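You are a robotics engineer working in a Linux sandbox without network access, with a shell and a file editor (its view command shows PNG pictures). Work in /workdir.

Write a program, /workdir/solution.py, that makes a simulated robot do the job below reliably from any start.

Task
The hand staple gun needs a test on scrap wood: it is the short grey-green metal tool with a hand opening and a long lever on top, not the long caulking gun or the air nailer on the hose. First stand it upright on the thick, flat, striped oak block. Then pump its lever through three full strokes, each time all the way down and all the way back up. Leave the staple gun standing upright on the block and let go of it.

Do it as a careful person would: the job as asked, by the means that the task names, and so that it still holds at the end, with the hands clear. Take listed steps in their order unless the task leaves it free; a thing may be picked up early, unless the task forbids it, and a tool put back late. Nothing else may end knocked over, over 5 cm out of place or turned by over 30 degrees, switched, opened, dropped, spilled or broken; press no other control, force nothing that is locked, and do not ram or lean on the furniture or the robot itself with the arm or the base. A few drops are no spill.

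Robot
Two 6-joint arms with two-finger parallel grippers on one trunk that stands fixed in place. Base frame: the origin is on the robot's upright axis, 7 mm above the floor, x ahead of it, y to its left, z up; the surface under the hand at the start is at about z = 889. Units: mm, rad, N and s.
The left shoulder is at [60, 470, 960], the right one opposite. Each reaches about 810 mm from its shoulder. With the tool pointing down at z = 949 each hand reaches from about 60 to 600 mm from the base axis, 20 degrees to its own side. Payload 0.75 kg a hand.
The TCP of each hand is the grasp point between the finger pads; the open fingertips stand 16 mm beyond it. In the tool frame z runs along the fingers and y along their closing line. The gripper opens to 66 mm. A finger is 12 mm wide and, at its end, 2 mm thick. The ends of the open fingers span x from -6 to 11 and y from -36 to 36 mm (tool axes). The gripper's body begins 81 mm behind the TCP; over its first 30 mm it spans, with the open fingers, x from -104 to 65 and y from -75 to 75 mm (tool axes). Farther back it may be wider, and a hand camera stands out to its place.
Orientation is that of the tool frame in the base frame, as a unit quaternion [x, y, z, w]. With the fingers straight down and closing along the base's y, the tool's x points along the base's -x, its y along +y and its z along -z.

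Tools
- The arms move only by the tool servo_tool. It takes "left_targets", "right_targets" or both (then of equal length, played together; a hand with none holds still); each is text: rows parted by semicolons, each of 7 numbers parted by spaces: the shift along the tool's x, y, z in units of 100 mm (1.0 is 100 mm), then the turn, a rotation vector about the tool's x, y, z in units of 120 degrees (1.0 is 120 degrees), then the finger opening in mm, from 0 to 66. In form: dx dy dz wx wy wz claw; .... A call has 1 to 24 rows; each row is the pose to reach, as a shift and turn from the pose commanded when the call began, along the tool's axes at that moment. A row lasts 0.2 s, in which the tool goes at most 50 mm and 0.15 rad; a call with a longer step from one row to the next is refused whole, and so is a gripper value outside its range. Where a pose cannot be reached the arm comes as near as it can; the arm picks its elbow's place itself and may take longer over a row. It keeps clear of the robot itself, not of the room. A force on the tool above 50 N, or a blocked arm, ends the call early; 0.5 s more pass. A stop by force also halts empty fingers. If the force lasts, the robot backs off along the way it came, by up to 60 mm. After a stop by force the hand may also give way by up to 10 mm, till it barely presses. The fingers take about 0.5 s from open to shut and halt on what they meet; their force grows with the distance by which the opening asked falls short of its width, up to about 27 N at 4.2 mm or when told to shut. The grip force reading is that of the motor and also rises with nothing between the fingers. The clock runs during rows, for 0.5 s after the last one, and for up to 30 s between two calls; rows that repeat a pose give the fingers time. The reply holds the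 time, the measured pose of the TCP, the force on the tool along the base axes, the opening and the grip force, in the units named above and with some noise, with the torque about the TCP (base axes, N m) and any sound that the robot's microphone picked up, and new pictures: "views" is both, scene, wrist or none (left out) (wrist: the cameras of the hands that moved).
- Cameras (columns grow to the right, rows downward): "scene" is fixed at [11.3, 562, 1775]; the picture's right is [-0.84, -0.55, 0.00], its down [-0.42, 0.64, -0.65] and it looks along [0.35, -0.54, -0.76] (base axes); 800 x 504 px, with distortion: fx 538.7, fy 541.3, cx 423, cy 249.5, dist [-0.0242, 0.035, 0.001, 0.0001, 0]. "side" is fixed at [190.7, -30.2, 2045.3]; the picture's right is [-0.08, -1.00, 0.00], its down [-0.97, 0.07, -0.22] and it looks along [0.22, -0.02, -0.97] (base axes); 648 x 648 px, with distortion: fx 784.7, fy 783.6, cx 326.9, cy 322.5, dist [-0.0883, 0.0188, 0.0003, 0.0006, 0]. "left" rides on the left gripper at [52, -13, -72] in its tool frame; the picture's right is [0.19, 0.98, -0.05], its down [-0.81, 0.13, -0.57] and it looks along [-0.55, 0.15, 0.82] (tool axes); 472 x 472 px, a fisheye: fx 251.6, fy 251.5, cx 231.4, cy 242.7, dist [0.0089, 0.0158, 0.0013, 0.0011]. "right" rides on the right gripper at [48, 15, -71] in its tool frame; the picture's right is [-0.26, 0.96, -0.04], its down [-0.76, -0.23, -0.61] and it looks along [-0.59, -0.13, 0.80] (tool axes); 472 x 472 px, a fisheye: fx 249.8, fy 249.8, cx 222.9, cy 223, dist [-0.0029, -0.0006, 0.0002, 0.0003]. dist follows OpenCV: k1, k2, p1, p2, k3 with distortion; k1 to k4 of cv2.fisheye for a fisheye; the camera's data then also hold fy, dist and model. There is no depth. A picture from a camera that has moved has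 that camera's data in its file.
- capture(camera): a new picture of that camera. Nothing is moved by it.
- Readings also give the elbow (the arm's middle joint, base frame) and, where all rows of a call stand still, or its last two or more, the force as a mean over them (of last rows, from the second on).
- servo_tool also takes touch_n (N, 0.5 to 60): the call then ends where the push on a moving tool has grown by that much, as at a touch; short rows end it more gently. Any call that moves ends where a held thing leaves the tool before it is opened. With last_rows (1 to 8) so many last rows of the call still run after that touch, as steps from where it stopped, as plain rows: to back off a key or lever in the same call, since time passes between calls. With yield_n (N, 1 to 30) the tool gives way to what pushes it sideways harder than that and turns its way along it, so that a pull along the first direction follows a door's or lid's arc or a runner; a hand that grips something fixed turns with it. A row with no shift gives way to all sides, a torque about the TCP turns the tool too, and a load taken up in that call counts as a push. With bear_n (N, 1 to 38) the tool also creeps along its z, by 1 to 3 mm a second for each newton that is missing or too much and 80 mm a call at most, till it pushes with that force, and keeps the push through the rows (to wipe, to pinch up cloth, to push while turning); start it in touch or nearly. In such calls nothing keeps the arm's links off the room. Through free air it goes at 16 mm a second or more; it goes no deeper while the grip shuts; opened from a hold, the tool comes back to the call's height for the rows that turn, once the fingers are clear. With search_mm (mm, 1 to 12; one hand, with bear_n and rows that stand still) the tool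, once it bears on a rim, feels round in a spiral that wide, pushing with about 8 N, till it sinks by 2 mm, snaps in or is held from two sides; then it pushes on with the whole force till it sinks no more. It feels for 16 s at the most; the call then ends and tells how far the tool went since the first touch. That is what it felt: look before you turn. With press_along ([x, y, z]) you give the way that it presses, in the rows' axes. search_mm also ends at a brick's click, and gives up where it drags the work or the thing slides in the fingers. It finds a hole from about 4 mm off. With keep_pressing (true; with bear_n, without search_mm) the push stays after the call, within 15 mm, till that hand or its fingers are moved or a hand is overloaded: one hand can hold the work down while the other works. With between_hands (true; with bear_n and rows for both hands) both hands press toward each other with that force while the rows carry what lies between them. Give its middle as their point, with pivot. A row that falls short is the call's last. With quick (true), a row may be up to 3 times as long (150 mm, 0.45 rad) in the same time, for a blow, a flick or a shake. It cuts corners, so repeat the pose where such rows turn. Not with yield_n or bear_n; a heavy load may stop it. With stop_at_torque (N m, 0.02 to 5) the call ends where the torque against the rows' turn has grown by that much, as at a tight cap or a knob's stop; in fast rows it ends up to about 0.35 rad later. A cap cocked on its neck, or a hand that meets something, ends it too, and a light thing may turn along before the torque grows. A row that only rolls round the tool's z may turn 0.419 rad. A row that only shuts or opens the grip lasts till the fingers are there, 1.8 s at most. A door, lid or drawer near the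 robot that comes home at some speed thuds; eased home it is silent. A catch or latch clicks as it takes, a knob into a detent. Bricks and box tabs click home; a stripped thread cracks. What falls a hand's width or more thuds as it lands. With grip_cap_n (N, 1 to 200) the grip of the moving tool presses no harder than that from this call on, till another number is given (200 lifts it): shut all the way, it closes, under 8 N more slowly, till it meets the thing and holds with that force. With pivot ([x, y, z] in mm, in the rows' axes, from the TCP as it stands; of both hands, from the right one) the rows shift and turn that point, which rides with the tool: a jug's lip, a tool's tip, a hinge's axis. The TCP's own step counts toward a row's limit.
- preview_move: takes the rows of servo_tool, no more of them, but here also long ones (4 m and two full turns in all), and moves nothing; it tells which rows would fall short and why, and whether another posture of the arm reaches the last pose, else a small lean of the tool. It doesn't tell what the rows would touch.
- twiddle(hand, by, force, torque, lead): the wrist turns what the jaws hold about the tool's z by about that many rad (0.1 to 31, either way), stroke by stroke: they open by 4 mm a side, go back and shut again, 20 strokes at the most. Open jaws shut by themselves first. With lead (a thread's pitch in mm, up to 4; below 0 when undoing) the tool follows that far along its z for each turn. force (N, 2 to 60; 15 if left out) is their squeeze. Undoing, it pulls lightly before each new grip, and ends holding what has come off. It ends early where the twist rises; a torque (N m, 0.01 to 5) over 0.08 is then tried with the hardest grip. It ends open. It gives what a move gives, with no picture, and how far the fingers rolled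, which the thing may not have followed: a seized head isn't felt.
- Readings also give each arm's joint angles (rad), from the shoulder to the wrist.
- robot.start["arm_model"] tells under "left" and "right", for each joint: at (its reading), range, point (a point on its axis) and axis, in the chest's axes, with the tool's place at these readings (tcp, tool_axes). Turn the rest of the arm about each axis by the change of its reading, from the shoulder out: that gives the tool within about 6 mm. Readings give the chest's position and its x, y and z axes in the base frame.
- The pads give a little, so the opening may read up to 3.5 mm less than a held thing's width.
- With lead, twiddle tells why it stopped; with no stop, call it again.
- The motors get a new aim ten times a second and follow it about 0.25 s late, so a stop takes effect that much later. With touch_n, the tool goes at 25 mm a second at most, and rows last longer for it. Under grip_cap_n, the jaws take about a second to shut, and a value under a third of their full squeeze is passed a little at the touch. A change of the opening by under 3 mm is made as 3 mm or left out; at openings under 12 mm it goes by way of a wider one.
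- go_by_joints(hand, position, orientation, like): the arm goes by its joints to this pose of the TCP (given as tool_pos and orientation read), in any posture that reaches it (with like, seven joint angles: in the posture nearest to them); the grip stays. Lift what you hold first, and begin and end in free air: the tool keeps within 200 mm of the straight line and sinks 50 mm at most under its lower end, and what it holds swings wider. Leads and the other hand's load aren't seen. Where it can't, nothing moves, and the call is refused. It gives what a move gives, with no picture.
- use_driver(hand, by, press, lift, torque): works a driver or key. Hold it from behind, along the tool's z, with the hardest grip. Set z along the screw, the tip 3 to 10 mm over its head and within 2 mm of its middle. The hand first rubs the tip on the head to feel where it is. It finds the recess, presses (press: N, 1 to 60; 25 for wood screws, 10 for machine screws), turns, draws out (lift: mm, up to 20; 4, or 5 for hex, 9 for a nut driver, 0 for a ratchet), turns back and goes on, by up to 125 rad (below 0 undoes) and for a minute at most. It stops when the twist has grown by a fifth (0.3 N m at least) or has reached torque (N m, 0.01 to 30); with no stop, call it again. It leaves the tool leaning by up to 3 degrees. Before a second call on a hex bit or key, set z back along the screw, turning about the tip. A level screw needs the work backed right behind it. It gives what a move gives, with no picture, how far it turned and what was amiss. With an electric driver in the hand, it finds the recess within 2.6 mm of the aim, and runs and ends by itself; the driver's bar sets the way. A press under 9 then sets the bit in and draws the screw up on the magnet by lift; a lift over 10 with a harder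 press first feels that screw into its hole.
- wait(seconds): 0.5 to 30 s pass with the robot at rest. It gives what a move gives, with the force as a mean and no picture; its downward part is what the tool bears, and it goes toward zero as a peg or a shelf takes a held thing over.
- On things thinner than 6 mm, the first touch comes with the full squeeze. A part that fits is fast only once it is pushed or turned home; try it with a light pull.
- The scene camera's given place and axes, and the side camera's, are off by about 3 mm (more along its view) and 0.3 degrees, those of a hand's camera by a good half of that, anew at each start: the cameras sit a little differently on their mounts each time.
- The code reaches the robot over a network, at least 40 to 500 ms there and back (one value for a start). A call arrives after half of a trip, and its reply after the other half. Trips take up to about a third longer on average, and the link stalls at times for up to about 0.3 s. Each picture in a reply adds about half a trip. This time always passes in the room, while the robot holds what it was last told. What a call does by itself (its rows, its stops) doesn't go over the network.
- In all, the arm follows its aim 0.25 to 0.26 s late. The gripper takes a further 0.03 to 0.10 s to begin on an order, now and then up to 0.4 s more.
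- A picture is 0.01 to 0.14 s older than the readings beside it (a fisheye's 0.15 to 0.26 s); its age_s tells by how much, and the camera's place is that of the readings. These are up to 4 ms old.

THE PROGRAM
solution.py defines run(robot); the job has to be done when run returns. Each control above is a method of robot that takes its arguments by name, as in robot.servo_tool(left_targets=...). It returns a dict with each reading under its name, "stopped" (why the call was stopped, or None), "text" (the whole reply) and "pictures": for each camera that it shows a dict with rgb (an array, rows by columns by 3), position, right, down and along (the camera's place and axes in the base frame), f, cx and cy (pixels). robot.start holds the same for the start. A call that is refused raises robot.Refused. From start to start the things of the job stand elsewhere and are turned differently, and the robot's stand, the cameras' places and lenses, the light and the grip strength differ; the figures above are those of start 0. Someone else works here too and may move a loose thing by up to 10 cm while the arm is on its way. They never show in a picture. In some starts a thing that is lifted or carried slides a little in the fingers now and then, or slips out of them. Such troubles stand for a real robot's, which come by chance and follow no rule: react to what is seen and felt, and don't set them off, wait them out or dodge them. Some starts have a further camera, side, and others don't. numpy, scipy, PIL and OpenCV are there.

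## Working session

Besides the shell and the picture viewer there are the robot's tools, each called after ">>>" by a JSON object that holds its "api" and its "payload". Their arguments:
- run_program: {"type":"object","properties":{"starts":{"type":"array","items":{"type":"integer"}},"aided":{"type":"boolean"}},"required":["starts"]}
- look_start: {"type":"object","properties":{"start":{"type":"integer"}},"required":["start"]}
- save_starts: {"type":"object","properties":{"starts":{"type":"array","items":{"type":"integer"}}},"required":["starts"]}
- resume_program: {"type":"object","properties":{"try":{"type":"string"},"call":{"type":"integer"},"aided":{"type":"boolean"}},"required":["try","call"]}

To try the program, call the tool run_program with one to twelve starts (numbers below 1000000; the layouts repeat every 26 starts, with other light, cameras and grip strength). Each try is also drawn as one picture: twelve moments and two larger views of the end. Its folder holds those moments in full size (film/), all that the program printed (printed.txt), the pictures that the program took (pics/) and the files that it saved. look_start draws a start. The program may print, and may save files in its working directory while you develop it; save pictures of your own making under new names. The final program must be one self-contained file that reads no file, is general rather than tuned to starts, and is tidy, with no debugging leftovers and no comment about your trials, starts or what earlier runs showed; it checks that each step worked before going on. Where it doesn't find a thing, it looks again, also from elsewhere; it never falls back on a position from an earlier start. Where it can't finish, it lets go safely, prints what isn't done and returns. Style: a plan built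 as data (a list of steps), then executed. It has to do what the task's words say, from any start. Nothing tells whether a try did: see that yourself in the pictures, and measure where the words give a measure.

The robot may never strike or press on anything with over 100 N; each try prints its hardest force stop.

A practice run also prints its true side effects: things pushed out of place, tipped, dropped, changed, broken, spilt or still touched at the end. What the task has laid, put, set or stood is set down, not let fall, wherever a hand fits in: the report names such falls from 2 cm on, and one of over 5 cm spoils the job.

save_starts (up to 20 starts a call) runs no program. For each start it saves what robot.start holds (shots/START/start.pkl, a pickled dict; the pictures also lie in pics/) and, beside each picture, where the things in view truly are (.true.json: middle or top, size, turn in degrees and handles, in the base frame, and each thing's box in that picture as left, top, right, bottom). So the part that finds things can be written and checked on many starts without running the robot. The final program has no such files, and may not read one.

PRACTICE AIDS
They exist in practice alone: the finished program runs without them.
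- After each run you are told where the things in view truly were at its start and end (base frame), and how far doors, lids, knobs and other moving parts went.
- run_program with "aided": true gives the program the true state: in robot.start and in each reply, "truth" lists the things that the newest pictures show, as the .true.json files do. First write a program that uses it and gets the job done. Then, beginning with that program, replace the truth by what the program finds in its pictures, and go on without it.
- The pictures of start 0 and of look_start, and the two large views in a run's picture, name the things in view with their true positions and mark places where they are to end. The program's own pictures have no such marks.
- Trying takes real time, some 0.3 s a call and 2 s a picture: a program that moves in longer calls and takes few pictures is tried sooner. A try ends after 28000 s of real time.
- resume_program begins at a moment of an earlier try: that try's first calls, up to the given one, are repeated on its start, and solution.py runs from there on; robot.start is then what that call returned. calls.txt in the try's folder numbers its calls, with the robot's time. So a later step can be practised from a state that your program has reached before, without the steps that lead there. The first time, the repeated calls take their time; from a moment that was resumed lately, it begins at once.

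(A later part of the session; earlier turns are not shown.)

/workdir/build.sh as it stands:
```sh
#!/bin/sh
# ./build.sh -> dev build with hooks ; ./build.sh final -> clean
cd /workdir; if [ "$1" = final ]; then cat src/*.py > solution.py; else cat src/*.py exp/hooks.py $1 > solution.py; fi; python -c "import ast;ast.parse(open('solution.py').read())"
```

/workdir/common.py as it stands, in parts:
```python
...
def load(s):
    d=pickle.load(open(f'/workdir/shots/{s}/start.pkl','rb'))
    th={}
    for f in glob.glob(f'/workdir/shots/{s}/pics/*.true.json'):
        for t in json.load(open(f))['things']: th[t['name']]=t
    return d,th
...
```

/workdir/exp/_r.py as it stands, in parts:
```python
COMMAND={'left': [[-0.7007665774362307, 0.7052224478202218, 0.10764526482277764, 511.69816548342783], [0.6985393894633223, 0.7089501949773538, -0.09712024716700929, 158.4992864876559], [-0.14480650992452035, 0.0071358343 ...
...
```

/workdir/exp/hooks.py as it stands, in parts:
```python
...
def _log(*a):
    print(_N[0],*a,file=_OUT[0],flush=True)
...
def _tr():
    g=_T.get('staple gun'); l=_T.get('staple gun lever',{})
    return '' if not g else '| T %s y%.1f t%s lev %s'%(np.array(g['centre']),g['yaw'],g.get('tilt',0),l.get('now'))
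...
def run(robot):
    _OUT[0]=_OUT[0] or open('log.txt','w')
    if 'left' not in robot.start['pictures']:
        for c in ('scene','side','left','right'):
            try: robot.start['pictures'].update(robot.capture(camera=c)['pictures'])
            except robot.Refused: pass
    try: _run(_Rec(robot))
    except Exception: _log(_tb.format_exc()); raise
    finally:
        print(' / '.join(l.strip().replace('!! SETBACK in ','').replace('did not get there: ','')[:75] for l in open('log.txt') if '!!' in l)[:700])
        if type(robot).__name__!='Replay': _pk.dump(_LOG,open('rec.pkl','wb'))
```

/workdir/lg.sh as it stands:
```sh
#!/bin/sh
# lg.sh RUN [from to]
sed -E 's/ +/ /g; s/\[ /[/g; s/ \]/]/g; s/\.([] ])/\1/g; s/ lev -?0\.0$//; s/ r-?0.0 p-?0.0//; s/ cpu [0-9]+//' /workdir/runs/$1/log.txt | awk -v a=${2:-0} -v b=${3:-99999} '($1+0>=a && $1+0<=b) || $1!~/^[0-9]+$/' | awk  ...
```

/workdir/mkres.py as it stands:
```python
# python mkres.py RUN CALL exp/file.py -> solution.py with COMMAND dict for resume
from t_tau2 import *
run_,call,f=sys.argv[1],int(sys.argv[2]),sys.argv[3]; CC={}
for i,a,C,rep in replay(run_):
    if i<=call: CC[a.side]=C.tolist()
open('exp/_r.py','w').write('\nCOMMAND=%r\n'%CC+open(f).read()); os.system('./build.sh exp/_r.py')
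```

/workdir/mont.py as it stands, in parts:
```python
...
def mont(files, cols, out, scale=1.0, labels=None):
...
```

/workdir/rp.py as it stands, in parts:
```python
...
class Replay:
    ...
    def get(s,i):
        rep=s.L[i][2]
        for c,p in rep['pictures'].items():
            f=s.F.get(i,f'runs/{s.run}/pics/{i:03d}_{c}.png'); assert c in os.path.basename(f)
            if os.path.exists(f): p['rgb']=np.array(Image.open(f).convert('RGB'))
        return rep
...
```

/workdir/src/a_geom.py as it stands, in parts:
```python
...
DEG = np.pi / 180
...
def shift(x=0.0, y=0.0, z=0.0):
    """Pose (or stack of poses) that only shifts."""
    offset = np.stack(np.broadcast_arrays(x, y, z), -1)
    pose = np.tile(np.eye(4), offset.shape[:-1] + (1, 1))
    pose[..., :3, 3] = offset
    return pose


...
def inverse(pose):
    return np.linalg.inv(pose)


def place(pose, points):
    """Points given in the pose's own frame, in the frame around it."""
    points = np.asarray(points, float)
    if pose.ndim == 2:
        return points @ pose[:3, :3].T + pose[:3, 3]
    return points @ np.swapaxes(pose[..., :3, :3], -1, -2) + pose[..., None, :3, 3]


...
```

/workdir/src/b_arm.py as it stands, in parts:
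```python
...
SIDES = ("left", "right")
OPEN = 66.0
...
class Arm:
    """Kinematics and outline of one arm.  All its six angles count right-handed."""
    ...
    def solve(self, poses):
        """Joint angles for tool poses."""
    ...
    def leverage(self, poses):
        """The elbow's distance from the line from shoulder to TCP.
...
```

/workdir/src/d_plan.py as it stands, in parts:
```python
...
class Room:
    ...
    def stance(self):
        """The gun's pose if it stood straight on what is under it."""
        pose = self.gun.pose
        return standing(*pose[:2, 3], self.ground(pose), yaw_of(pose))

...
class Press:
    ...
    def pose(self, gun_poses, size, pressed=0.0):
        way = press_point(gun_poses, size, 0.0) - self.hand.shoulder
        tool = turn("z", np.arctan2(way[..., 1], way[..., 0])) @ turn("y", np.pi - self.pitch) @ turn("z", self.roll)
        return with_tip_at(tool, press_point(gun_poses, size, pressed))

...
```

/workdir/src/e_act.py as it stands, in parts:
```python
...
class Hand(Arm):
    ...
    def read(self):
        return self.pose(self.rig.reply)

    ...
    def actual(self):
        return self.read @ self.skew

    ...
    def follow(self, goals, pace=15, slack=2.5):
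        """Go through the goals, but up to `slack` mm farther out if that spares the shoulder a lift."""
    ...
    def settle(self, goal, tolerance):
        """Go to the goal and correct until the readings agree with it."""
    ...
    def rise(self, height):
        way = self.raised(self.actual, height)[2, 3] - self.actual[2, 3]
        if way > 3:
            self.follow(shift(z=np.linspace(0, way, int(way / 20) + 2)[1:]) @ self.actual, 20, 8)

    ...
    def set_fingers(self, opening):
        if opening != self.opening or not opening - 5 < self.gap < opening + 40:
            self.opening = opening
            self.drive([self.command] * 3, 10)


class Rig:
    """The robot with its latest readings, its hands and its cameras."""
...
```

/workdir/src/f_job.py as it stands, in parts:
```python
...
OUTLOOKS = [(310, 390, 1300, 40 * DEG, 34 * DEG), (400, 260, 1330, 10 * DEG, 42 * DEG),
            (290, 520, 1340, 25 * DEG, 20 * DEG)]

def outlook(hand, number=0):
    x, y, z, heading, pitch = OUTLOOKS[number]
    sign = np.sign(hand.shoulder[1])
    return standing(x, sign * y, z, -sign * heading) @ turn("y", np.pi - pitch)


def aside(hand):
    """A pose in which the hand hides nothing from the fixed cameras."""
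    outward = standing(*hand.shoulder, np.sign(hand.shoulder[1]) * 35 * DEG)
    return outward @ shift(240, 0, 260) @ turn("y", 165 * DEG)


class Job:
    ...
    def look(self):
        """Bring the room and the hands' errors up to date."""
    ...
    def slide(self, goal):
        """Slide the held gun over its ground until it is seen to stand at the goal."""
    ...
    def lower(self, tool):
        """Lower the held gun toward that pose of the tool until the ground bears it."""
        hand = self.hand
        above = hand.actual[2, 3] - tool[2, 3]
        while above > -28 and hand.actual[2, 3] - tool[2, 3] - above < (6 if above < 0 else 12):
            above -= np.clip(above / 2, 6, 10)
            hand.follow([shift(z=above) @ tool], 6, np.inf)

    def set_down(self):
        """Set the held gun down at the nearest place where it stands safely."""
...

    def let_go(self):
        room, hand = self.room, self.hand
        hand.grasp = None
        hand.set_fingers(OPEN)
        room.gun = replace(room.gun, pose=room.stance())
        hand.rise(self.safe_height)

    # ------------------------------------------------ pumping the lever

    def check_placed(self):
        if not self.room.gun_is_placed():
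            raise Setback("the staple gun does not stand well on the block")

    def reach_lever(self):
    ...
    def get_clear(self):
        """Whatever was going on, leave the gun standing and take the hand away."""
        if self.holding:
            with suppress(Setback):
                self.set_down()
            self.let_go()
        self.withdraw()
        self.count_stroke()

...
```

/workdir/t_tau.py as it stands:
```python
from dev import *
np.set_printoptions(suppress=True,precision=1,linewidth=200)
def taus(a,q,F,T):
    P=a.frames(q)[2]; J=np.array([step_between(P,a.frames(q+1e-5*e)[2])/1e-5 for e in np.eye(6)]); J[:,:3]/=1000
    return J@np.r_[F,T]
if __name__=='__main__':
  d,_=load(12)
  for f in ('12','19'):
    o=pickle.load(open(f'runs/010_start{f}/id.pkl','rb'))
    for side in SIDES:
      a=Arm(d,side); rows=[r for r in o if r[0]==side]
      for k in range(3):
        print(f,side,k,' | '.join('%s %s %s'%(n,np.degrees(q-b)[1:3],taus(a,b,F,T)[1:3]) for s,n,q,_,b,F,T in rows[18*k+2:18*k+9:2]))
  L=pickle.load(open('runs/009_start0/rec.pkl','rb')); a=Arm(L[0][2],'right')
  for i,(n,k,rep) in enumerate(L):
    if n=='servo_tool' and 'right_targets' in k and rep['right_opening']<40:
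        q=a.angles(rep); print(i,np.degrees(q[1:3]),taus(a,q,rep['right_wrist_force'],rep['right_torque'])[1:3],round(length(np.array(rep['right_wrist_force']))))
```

```bash
cd /workdir && ./lg.sh 017_start2 0 116 | sed -E 's/ sup .* blk/ blk/; s/skew \[[^]]*\]//' | cut -c1-170
```

```text
0 STEP get_clear
1 mv l z1221.6 e-1,2,2 d251 L3 F8,0,14 g66 | T [515 303 849] y-96.0 t0
2 mv r z1220.4 e-3,1,0 d253 L7 F1,0,-4 g66 
6 mv l z1303.9 e-4,3,4 d226 L0 F-7,0,-17 g66 
8 mv r z1303.9 e-7,0,4 d227 L3 F-2,0,-9 g66 
12 look [515.9 306.9 790.8] y-96.0 err [0.9 3.9 -4.6] 0.0 blk 0.94 lv0 skew 
12 STEP take L x4 p-24 [515.9 306.9 790.8 -96]
13 mv l z985.5 e-1,0,0 d200 L5 F-26,3,-6 g66 
18 look [515.8 307.5 790.8] y-96.1 err [0.8 4.5 -4.6] -0.1 blk 0.93 lv-2  
19 mv l z937.2 e0,-2,-2 d228 L21 F27,-5,0 g66 
24 look [515.7 307 790.8] y-96.3 err [0.7 4 -4.6] -0.3 blk 0.89 lv-2  
25 mv l z900.5 e0,-1,1 d239 L0 F4,-1,6 g66 
26 mv l z899.3 d239 L1 F13,-2,10 g20 | T [515 303 849] y-96.0 t1
26 STEP slide [451.2 159.1 790.8 -168]
31 look [513.8 308.9 791.5] y-95.5 r-0.8 p1.3 err [-0.6 4.6 -3.9] 0.5 blk 0.90 lv0  
32 mv l z899.6 e1,0,-1 d239 L14 F-23,4,-10 g20 | T [487 252 849] y-95.0 t2
33 mv l z899.2 e1,-6,-1 d259 L18 F23,-5,-1 g20 | T [458 252 849] y-103.0 t2
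34 mv l z898.7 e0,0,-2 d281 L13 F-6,1,-6 g20 | T [441 281 849] y-118.0 t0
35 mv l z899.7 e-2,-1,-1 d279 L13 F-20,2,-7 g20 | T [442 244 850] y-134.0 t1
35 STEP lower [442.6 240.9 898.4 46.2]
36 mv l z898.7 e-2,-2,5 d279 L2 F-3,-1,7 g20 | T [441 243 849] y-134.0 t1
37 mv l z898.1 e1,-2,10 d279 L-3 F7,-3,14 g20 | T [442 242 849] y-134.0 t2
42 look [440.8 248.2 791.5] y-134.7 r-2.7 p1.2 err [-0.2 3.6 -4] -0.7 blk 0.92 lv0  
43 mv l z898.9 e-2,2,0 d277 L14 F-17,1,-4 g20 | T [444 201 850] y-151.0 t3
44 mv l z899.7 e-3,2,1 d270 L14 F-19,1,-6 g20 | T [449 166 850] y-165.0 t5
44 STEP lower [449.5 155.8 896.9 12.4]
45 mv l z899.5 e-1,1,6 d270 L3 F7,-2,11 g20 | T [450 164 850] y-165.0 t5
46 mv l z899.3 e1,0,12 d270 L-2 F5,-2,14 g20 | T [450 163 850] y-165.0 t6
51 look [448.7 170.8 793.6] y-165.9 r-6.1 p-0.1 err [0.2 2.3 -3.2] -0.9 blk 0.92 lv0  
52 mv l z899.4 e-1,2,0 d278 L16 F-20,3,-7 g19 | T [450 159 849] y-168.0 t0
52 STEP lower [448 155.3 897.7 12.9]
53 mv l z899.2 e-1,2,6 d278 L3 F3,0,7 g19 
54 mv l z898.8 e1,1,11 d278 L-1 F8,-1,15 g20 | T [450 158 849] y-168.0 t1 lev 0.1
59 look [449.3 161.6 791.4] y-168.0 r-1.3 p-0.2 err [-0.3 2.5 -4.1] 0.0 blk 0.93 lv0  
59 STEP lift_over [451.2 -30.9 826.2 143.2]
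60 mv l z947.4 e3,-2,-1 d264 L26 F-15,1,-14 g25 | T [471 156 881] y-161.0 t16
65 look [477.1 160.1 828.5] y-164.5 r-6.5 p8.1 err [0.4 -3.8 -0.8] -3.5 blk 0.93 lv0  | T [471 156 882] y-161.0 t16
66 mv l z971.9 e-3,1,-2 d254 L20 F-23,1,-13 g24 | T [452 110 904] y-178.0 t13
71 look [459.3 120.3 849.2] y-178.7 r-10.4 p6.4 err [0.7 1.4 -2.5] -0.7 blk 0.94 lv0  | T [453 109 904] y-178.0 t13
71 !! SETBACK in lift_over the staple gun does not get clear over the block
71 STEP get_clear
71 STEP set_down
72 mv l z969.5 e9,-2,-2 d254 L16 F5,-1,-3 g24 | T [457 118 901] y-178.0 t13
72 STEP lower [446.6 112.8 913.6 -2.8]
73 mv l z956.7 e5,-2,-3 d258 L17 F8,0,-2 g24 | T [454 121 889] y-178.0 t13
74 mv l z946.5 e2,-2,-3 d261 L17 F8,-1,-1 g24 | T [451 122 878] y-178.0 t13
75 mv l z936.9 e-1,-2,-3 d264 L16 F7,0,-1 g24 | T [449 124 869] y-178.0 t13
76 mv l z928.4 e-4,-2,-1 d267 L15 F6,0,-1 g24 | T [447 126 860] y-179.0 t13
77 mv l z923.6 e-2,0,2 d267 L8 F4,0,3 g24 | T [447 126 856] y-179.0 t12
78 mv l z921.6 e-1,2,6 d268 L4 F4,1,4 g24 | T [448 126 854] y-180.0 t11
79 mv l z918.0 e0,4,8 d268 L2 F4,0,7 g24 | T [448 126 851] y-180.0 t11
79 STEP let_go
80 mv l z917.6 d268 L2 F4,0,6 g66 | T [448 135 849] y-180.0 t1
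81 mv l z989.4 e0,1,-2 d257 L29 F-1,0,-10 g66 | T [465 113 838] y179.0 t55
83 mv l z1299.0 e1,0,-1 d232 L9 F2,-2,-11 g66 
84 mv l z1220.0 e1,-2,0 d254 L4 F11,-2,12 g66 
85 mv r z1219.8 e-1,2,0 d255 L5 F9,0,11 g66 
89 mv l z1299.1 e-2,2,-1 d233 L8 F-3,0,-11 g66 
91 mv r z1299.7 e-4,0,0 d230 L7 F-2,0,-7 g66 
96 mv l z1221.4 e1,-3,1 d254 L3 F11,-1,12 g66 
97 mv r z1219.6 e-1,3,0 d255 L5 F7,0,11 g66 
101 mv l z1330.6 e-1,2,1 d163 L4 F-16,4,-26 g66 
103 mv r z1329.8 e-3,-2,0 d173 L5 F-12,-2,-18 g66 
108 mv l z1221.6 e-1,-2,2 d254 L3 F9,-1,14 g66 
109 mv r z1219.7 e2,0,0 d256 L5 F9,0,11 g66 
113 !! SETBACK in drive the left arm did not get there: out of reach
113 mv l z1319.2 e6,19,-21 d168 L0 F-6,0,-15 g66 
114 !! SETBACK in drive the left arm did not get there: out of reach
114 mv l z1320.5 e5,17,-20 d167 L0 F-7,0,-20 g66 
115 !! SETBACK in drive the left arm did not get there: out of reach
115 mv l z1325.2 e3,15,-15 d165 L0 F-7,-3,-21 g66 
116 !! SETBACK in drive the left arm did not get there: out of reach
116 mv l z1327.0 e3,13,-13 d164 L0 F-6,0,-19 g66 
116 look [458.2 133 790.8] y-179.5 err [-6.8 20 6.4] 1.5 blk 0.82 lv28 skew 
116 STEP get_clear
```

View /workdir/runs/017_start2/film.png

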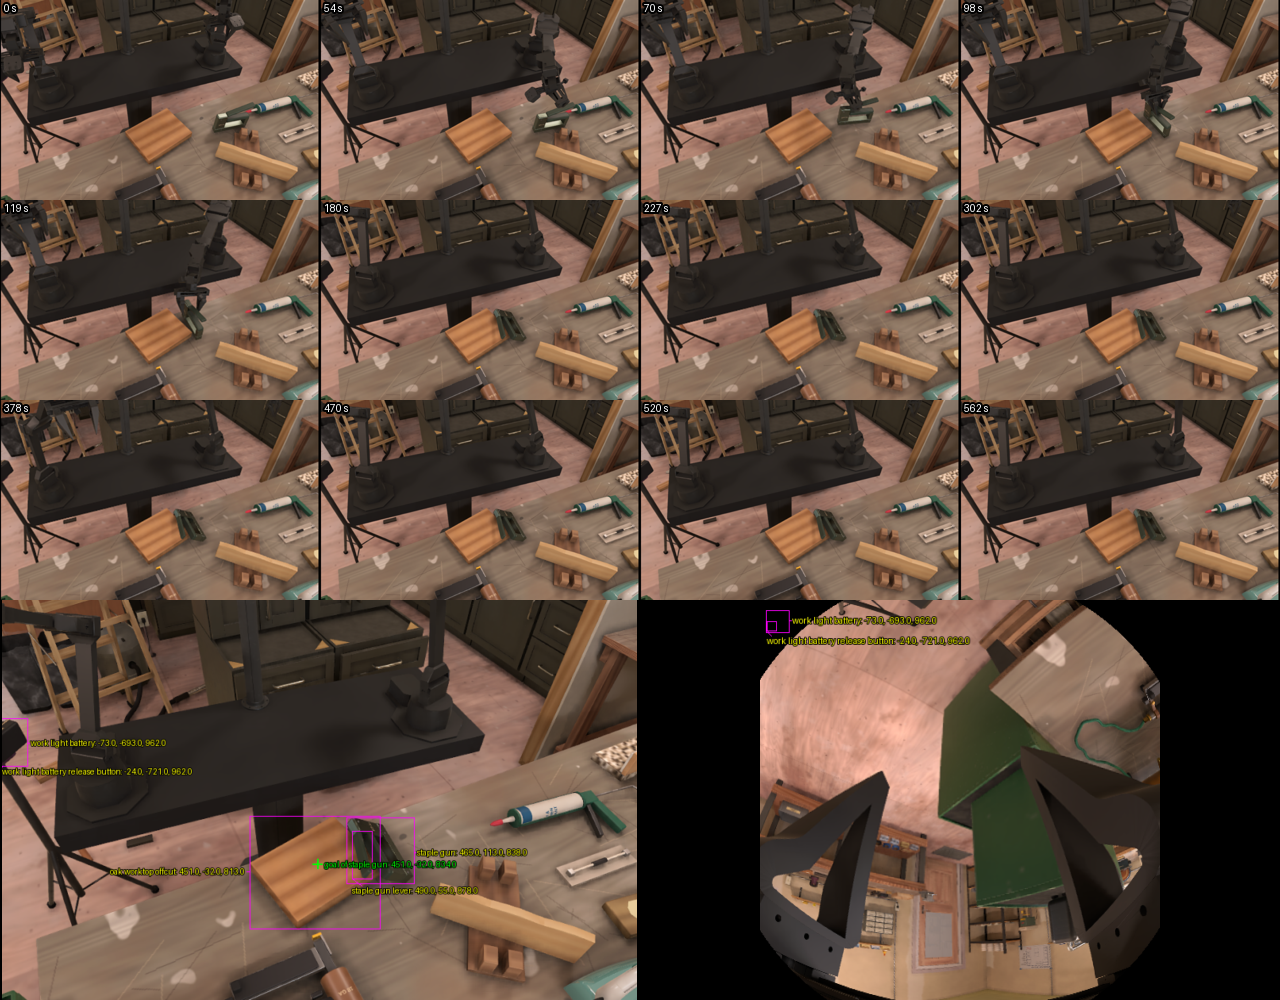

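```bash
cd /workdir && python - <<'E'
from rp import *
r=Replay('017_start2',999)
for i in (54,55,60,61,66,79,80,81):
    rep=r.L[i][2]; print(i,r.L[i][0],rep['time_s'],rep['left_tool_pos'],rep['left_opening'],rep['left_grip_force'],rep['stopped'],[l for l in rep['text'].split('\n') if 'sound' in l.lower() or 'heard' in l], [ (t['centre'],t['yaw'],t.get('tilt'),t.get('foot_top_z')) for t in rep.get('truth',[]) if t['name'].startswith('staple')])
print(r.L[60][2]['text'][:200])
mont([r.F[i] for i in (58,64,70)]+[cv2.resize(cv2.imread(r.F[i])[180:400,380:640],None,fx=1.8,fy=1.8) for i in (56,62,68)],3,'v/a.png')
E
```

```text
Traceback (most recent call last):
  File "<stdin>", line 4, in <module>
KeyError: 'yaw'
```

View /workdir/v/a.png

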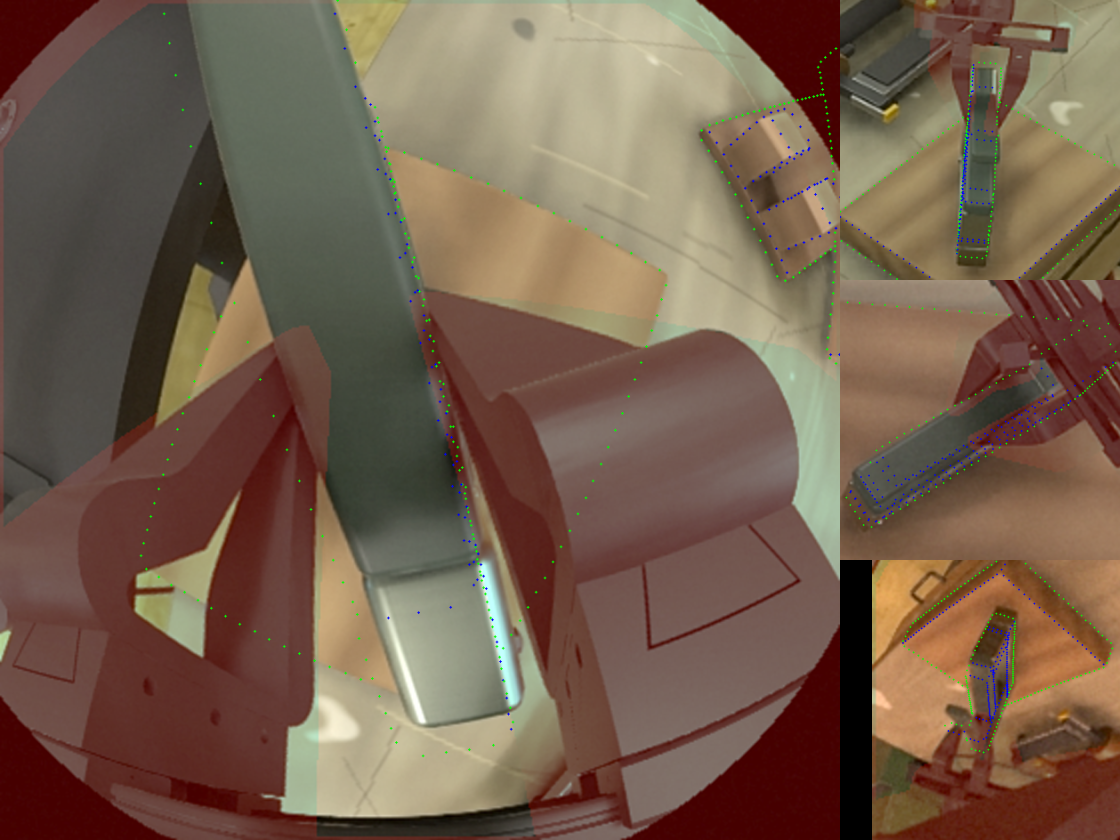

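```bash
cd /workdir && rm v/a.png; python - <<'E'
from rp import *
r=Replay('017_start2',999)
for i in (54,55,60,61,66,79,80,81):
    rep=r.L[i][2]; print(i,r.L[i][0],rep['time_s'],rep['left_tool_pos'],rep['left_opening'],rep['left_grip_force'],rep['stopped'],[l for l in rep['text'].split('\n') if 'sound' in l.lower() or 'heard' in l], [ (t['centre'],t.get('yaw'),t.get('tilt'),t.get('foot_top_z')) for t in rep.get('truth',[]) if t['name'].startswith('staple')])
print(r.L[60][2]['text'][:200])
mont([r.F[i] for i in (58,64,70)]+[cv2.resize(cv2.imread(r.F[i])[180:400,380:640],None,fx=1.8,fy=1.8) for i in (56,62,68)],3,'v/a.png')
E
```

```text
54 servo_tool 96.5 [445.7, 159.9, 897.1] 19.6 32.9 None [] [([450.0, 158.0, 849.0], -168.0, 1, [795.0, 903.0]), ([475.0, 162.0, 920.0], None, None, None)]
55 wait 97.6 [445.7, 159.9, 897.1] 19.6 32.9 None [] [([450.0, 158.0, 849.0], -168.0, 1, [795.0, 903.0]), ([475.0, 162.0, 920.0], None, None, None)]
60 servo_tool 100.8 [461.6, 144.5, 947.3] 24.6 32.3 None [] [([471.0, 156.0, 881.0], -161.0, 16, [812.0, 951.0]), ([487.0, 145.0, 954.0], None, None, None)]
61 wait 101.9 [461.6, 144.5, 947.5] 24.6 33.0 None [] [([471.0, 156.0, 882.0], -161.0, 16, [812.0, 951.0]), ([487.0, 145.0, 955.0], None, None, None)]
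66 servo_tool 105.7 [444.7, 102.2, 971.8] 24.2 33.4 None [] [([452.0, 110.0, 904.0], -178.0, 13, [840.0, 967.0]), ([471.0, 97.0, 976.0], None, None, None)]
79 servo_tool 118.0 [448.0, 119.5, 917.8] 23.9 32.9 None [] [([448.0, 126.0, 851.0], -180.0, 11, [795.0, 906.0]), ([473.0, 113.0, 920.0], None, None, None)]
80 servo_tool 119.4 [447.9, 118.9, 917.4] 66.0 0.0 None [] [([448.0, 135.0, 849.0], -180.0, 1, [795.0, 903.0]), ([473.0, 134.0, 920.0], None, None, None)]
81 servo_tool 121.4 [448.3, 120.0, 989.2] 66.0 0.1 None [] [([465.0, 113.0, 838.0], 179.0, 55, [796.0, 880.0]), ([490.0, 55.0, 878.0], None, None, None)]
time_s: 100.8
left_tool_pos: [461.6, 144.5, 947.3]
left_orientation: [0.97, 0.144, 0.178, 0.084]
left_wrist_force: [-11.2, 10.9, -14.6]
left_torque: [-0.36, -0.29, -0.07]
left_opening: 24.6
left_grip_
```

View /workdir/v/a.png

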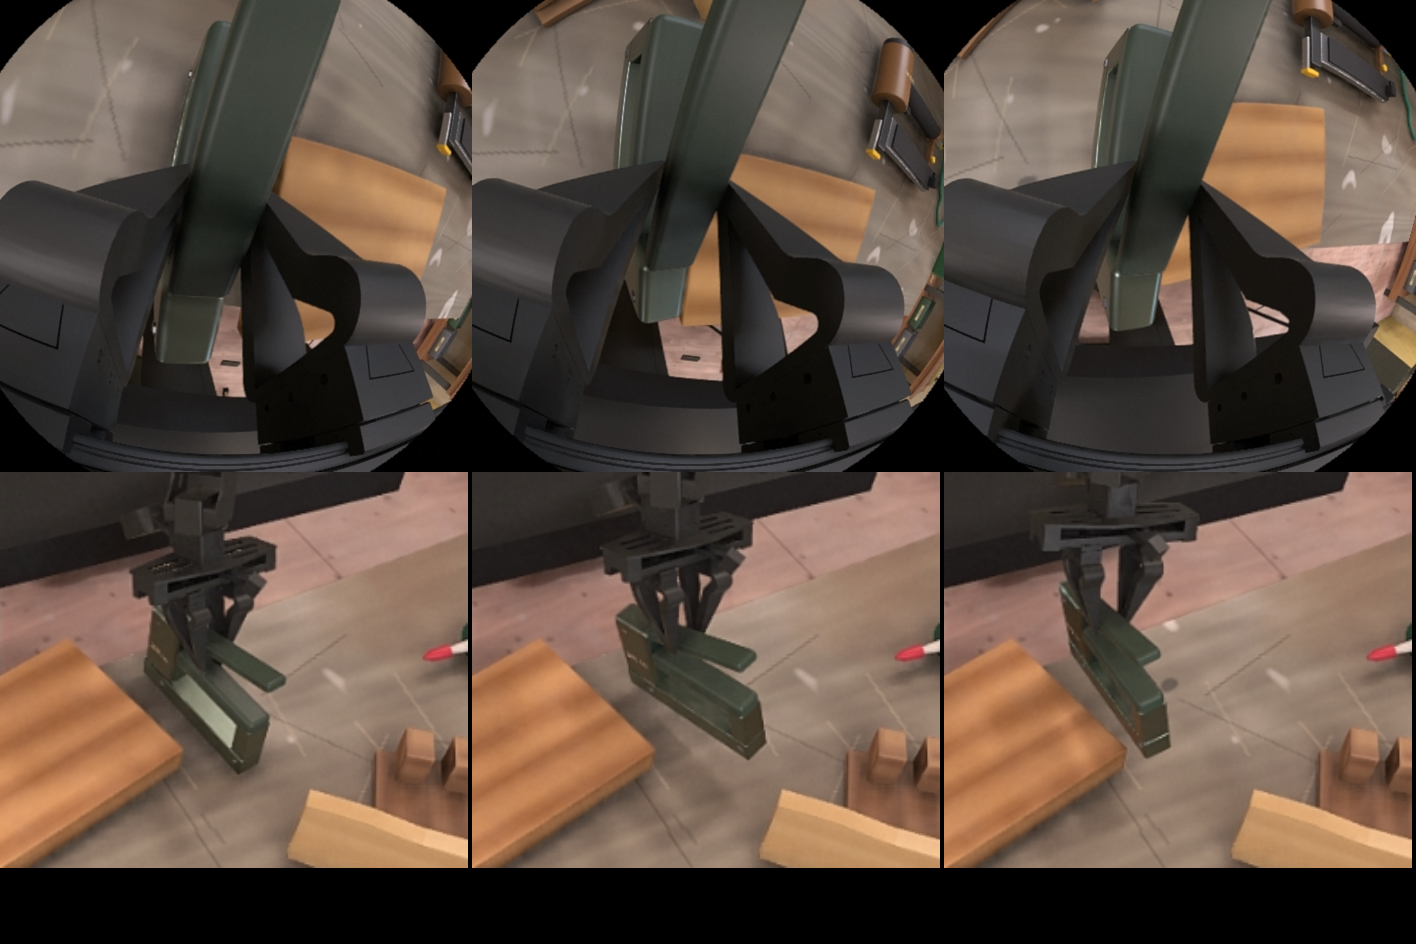

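```bash
cd /workdir && cat t_tau2.py | head -30; cat > exp/e20.py <<'E'

def _run(robot):
    rig=Rig(robot); h=rig.hands['left']; h.command=np.array(COMMAND['left'])
    for k in range(3):
        rig.call('wait',seconds=0.5); _log(_tr())
    robot.capture(camera='left'); robot.capture(camera='scene')
    A=h.actual
    for k in range(1,8):
        h.follow([shift(z=10*k)@A],20,8); robot.capture(camera='left')
    print(open('log.txt').read())
E
python mkres.py 017_start2 80 exp/e20.py
```

```text
from t_tau import *
def replay(run):
    L=pickle.load(open(f'runs/{run}/rec.pkl','rb')); A={s:Arm(L[0][2],s) for s in SIDES}
    C={s:shift(*A[s].pose(L[0][2])[:3,3]+2*UP)@turn('y',np.pi) for s in SIDES}
    for i,(n,k,rep) in enumerate(L):
        for s in SIDES:
            if s+'_targets' in k:
                r=np.array(k[s+'_targets'].split(';')[-1].split(),float); D=shift(*r[:3]*100); D[:3,:3]=Rotation.from_rotvec(r[3:6]*120*DEG).as_matrix()
                C[s]=A[s].pose(rep) if rep['stopped'] else C[s]@D
                yield i,A[s],C[s],rep
if __name__=='__main__':
  for run,lo,hi in (('011_start1',33,42),('011_start5',22,27),('011_start10',23,28),('011_start19',22,34)):
    print(run)
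    for i,a,C,rep in replay(run):
        if lo<=i<=hi:
            q=a.angles(rep); print(i,(q/DEG)[[1,2,4]],'lag',((a.solve(C)-q)/DEG)[[1,2,4]],'tau',taus(a,q,rep[a.side+'_wrist_force'],rep[a.side+'_torque'])[[1,2,4]],'r%d'%length((C[:3,3]-a.shoulder)[:2]),'STOP' if rep['stopped'] else '')
```

>>> {"api": "resume_program", "payload": {"try": "017_start2", "call": 80, "aided": true}}

```text
start 2: the program ran to its end; ended at 131 s after 23 calls; force stops 0; side effects: stapler tipped; picture: runs/018_start2/film.png
truly, at the start (base frame, mm): staple gun middle [515.0, 303.0, 849.0], turned -96.0 degrees; oak worktop offcut middle [451.0, -31.0, 813.0], turned 107.0 degrees; staple gun lever middle [518.0, 329.0, 920.0], turned to -0.0 degrees (shut 0.0, open 24.0); nozzle cap middle [477.0, 433.0, 820.0], turned -2.0 degrees
truly, at the end (base frame, mm): staple gun middle [462.0, 108.0, 838.0], turned -172.0 degrees; oak worktop offcut middle [451.0, -32.0, 813.0], turned 107.0 degrees; staple gun lever middle [495.0, 54.0, 878.0], turned to -0.0 degrees (shut 0.0, open 24.0); nailer safety nose middle [629.0, -87.0, 823.0], slid to -0.0 (shut 0.0, open 7.0); shelf cradle middle [695.0, 283.0, 823.0], turned -33.0 degrees; plywood shelf middle [731.0, 271.0, 851.0], turned -133.0 degrees; nozzle cap middle [477.0, 433.0, 820.0], turned -2.0 degrees; marking bench drawer middle [523.0, 153.0, 622.0], slid to 0.0 (shut 0.0, open 297.0); nailer trigger middle [727.0, -134.0, 823.0], slid to -0.0 (shut 0.0, open 6.0); brad nailer middle [727.0, -168.0, 823.0], turned -172.0 degrees; nailer magazine middle [672.0, -207.0, 832.0], slid to 0.0 (shut 0.0, open 102.0)
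truly, parts that move: staple gun lever turns from 0 (shut) to 24 (open) degrees: -0 at the start, -0 to 0.1 on the way, -0 at the end; work light battery release button slides from 0 (shut) to 3 (open) mm: -0 at the start, -0 to -0 on the way, -0 at the end; marking bench drawer slides from 0 (shut) to 297 (open) mm: 0 at the start, 0 to 0 on the way, 0 at the end; caulking gun trigger turns from 0 (shut) to 24 (open) degrees: -0 at the start, -0 to -0 on the way, -0 at the end; nailer safety nose slides from 0 (shut) to 7 (open) mm: -0 at the start, -0 to -0 on the way, -0 at the end; iron heat dial turns from 0 (shut) to 270 (open) degrees: 0 at the start, 0 to 0 on the way, 0 at the end; nailer trigger slides from 0 (shut) to 6 (open) mm: -0 at the start, -0 to -0 on the way, -0 at the end; nailer magazine slides from 0 (shut) to 102 (open) mm: 0 at the start, 0 to 0 on the way, 0 at the end
1 | T [448. 135. 849.] y-180.0 t1 lev -0.0
2 | T [448. 135. 849.] y-180.0 t1 lev -0.0
3 | T [448. 135. 849.] y-180.0 t1 lev -0.0
6     mv l z924.1 e-2,-1,-3 d266 L24 F-12,0,-14 g66 | T [448. 149. 853.] y-162.0 t16 lev -0.0
8     mv l z938.1 e4,-1,1 d262 L20 F-5,0,-8 g66 | T [462. 108. 838.] y-172.0 t55 lev -0.0
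10     mv l z953.8 e0,0,6 d263 L16 F21,0,0 g66 | T [462. 108. 838.] y-172.0 t55 lev -0.0
12     mv l z959.4 e-1,1,2 d262 L18 F-5,0,-8 g66 | T [462. 108. 838.] y-172.0 t55 lev -0.0
14     mv l z969.0 e1,1,2 d259 L19 F-4,0,-9 g66 | T [462. 108. 838.] y-172.0 t55 lev -0.0
16     mv l z979.4 e3,1,2 d256 L18 F-4,0,-8 g66 | T [462. 108. 838.] y-172.0 t55 lev -0.0
18     mv l z992.1 e-2,1,5 d256 L18 F12,-1,-2 g66 | T [462. 108. 838.] y-172.0 t55 lev -0.0
```

```bash
cd /workdir && ./build.sh && ls runs/018_start2/pics | grep png | tr '\n' ' '; python - <<'E'
from rp import *
F=sorted(glob.glob('runs/018_start2/pics/*.png'))
L=pickle.load(open('runs/018_start2/rec.pkl','rb'))
for i in (3,6,8): 
    rep=L[i][2]; print(rep['time_s'],rep['left_tool_pos'],rep['left_orientation'],rep['left_joint angles'],[l for l in rep['text'].split('\n') if not l.startswith(('left','right','chest','time'))])
print(L[6][1])
l=[f for f in F if 'left' in f][-8:]; sc=[f for f in F if 'scene' in f][-1]
mont([l[0],l[1],cv2.resize(cv2.imread(sc)[180:400,380:640],None,fx=1.8,fy=1.8)],3,'v/a.png')
E
```

```text
097_scene.png 098_side.png 099_left.png 100_right.png 104_left.png 105_scene.png 107_left.png 109_left.png 111_left.png 113_left.png 115_left.png 118_left.png 120_left.png 123.1 [447.8, 118.9, 917.4] [0.979, 0.007, 0.17, 0.111] [0.764, 0.386, 0.0, 1.58, -0.11, 0.778, -2.3] []
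124.5 [445.7, 120.0, 924.1] [0.982, 0.011, 0.157, 0.103] [0.764, 0.384, 0.0, 1.548, -0.098, 0.84, -2.302] []
125.5 [450.4, 115.8, 938.1] [0.981, 0.006, 0.161, 0.104] [0.764, 0.384, 0.0, 1.503, -0.096, 0.876, -2.32] []
{'left_targets': '0.054295 0.019259 -0.104503 -0.003614 0.005034 -0.001112 66.000000; 0.108589 0.038517 -0.209006 -0.007228 0.010068 -0.002225 66.000000; 0.165704 0.084980 -0.287314 -0.007228 0.010068 -0.002225 66.000000'}
```

View /workdir/v/a.png

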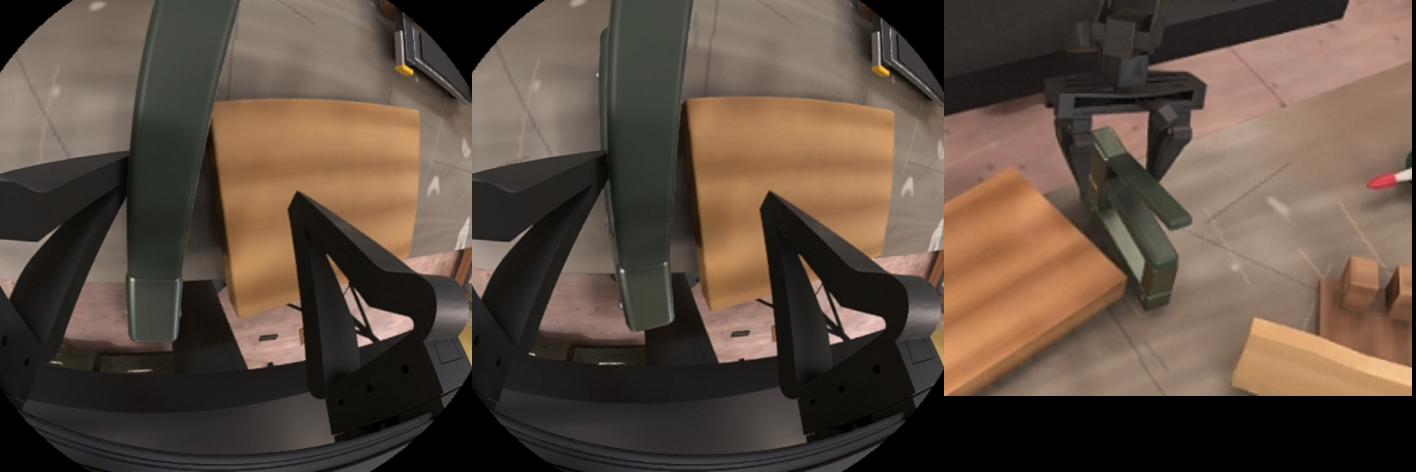

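```bash
cd /workdir; python - <<'E'
p='src/f_job.py'; s=open(p).read()
s=s.replace("(290, 520, 1340, 25 * DEG, 20 * DEG)","(290, 520, 1300, 25 * DEG, 28 * DEG)")
s=s.replace('''    def let_go(self):
        room, hand = self.room, self.hand
        hand.grasp = None
        hand.set_fingers(OPEN)
        room.gun = replace(room.gun, pose=room.stance())
        hand.rise(self.safe_height)
''','''    def let_go(self):
        """Open the hand and raise it, with the gun midway between the fingers so that none catches."""
        room, hand = self.room, self.hand
        hand.grasp = None
        hand.set_fingers(OPEN)
        room.gun = replace(room.gun, pose=room.stance())
        with suppress(Setback):
            self.look()
        aside_by = place(inverse(room.gun.pose), hand.actual[:3, 3])[1]
        if 7 < abs(aside_by) < 30:
            hand.settle(shift(*-aside_by * room.gun.pose[:3, 1]) @ hand.actual, 6)
        hand.rise(self.safe_height)
''')
s=s.replace('''                self.set_down()
            self.let_go()''','''                self.set_down()
                self.slide(self.room.stance())
            self.let_go()''')
open(p,'w').write(s)
p='exp/hooks.py'; s=open(p).read()
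s=s.replace("[:75] for l in open('log.txt') if '!!' in l)[:700]","\n.replace('drive the ','').replace(' arm stopped in row','').replace(' hand): the force on the tool passed its limit at','').replace('the staple gun','gun')[:48] for l in open('log.txt') if '!!' in l)[:400]")
open(p,'w').write(s)
from dev import *
st,_=load(0)
for side in SIDES:
    a=Arm(st,side)
    for T in [aside(a)]+[outlook(a,k) for k in range(3)]: print(a.solve(shift(z=20)@T),a.leverage(T).round())
E
./build.sh; for s in 1 3 4; do ./lg.sh 017_start$s | grep -o "lev [0-9.]*\|STEP let_up" | tr '\n' ' ' | sed 's/lev //g; s/STEP let_up/|/g'; echo; done
```

```text
[ 0.61 -0.38  1.34  0.    1.92 -0.  ] 253.0
[-0.05 -0.32  1.06 -0.36  1.89  0.44] 227.0
[-0.73  0.28  0.2   0.4   1.98 -0.27] 163.0
[ 0.55 -0.26  0.96 -0.48  2.11  0.67] 206.0
[-0.61 -0.38  1.34 -0.    1.92  0.  ] 253.0
[ 0.05 -0.32  1.06  0.36  1.89 -0.44] 227.0
[ 0.73  0.28  0.2  -0.4   1.98  0.27] 163.0
[-0.55 -0.26  0.95  0.48  2.11 -0.67] 206.0
1.5 1.8 0.1 0.5 0.8 3.7 6.0 9.1 11.1 14.5 15.5 17.3 19.5 22.6 23.0 24.0 | 5.0 2.0 4.3 6.3 7.3 8.6 11.2 14.1 15.6 18.5 19.6 22.2 23.1 23.5 23.6 23.9 24.0 24.0 24.0 | 2.4 2.4 4.5 5.5 8.0 9.1 11.5 14.6 16.1 17.2 19.8 21.6 22.0 22.3 23.9 24.0 12.2 11.7 13.4 15.1 18.6 22.1 22.9 24.0 | 5.0 
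0.6 0.9 3.4 5.3 9.0 13.0 15.1 18.3 21.5 21.8 22.8 23.2 23.8 24.0 24.0 24.0 | 4.5 0.3 3.6 5.1 8.3 10.0 13.2 16.4 18.7 21.1 22.2 23.3 23.4 24.0 24.0 24.0 | 4.9 0.3 3.1 4.9 8.5 11.6 15.3 18.4 20.0 22.2 23.0 23.8 24.0 | 4.0 
0.1 0.9 1.1 3.5 6.0 9.2 11.7 14.0 17.6 19.0 22.0 23.2 23.0 24.0 24.0 24.0 | 5.2 1.4 1.6 3.5 6.4 9.1 11.8 14.3 16.9 19.8 21.8 22.9 23.9 24.0 24.0 24.0 24.0 | 5.0 0.6 2.6 6.1 9.4 11.8 14.0 16.3 19.1 21.4 22.4 23.0 24.0 24.0 24.0 | 5.1 
```

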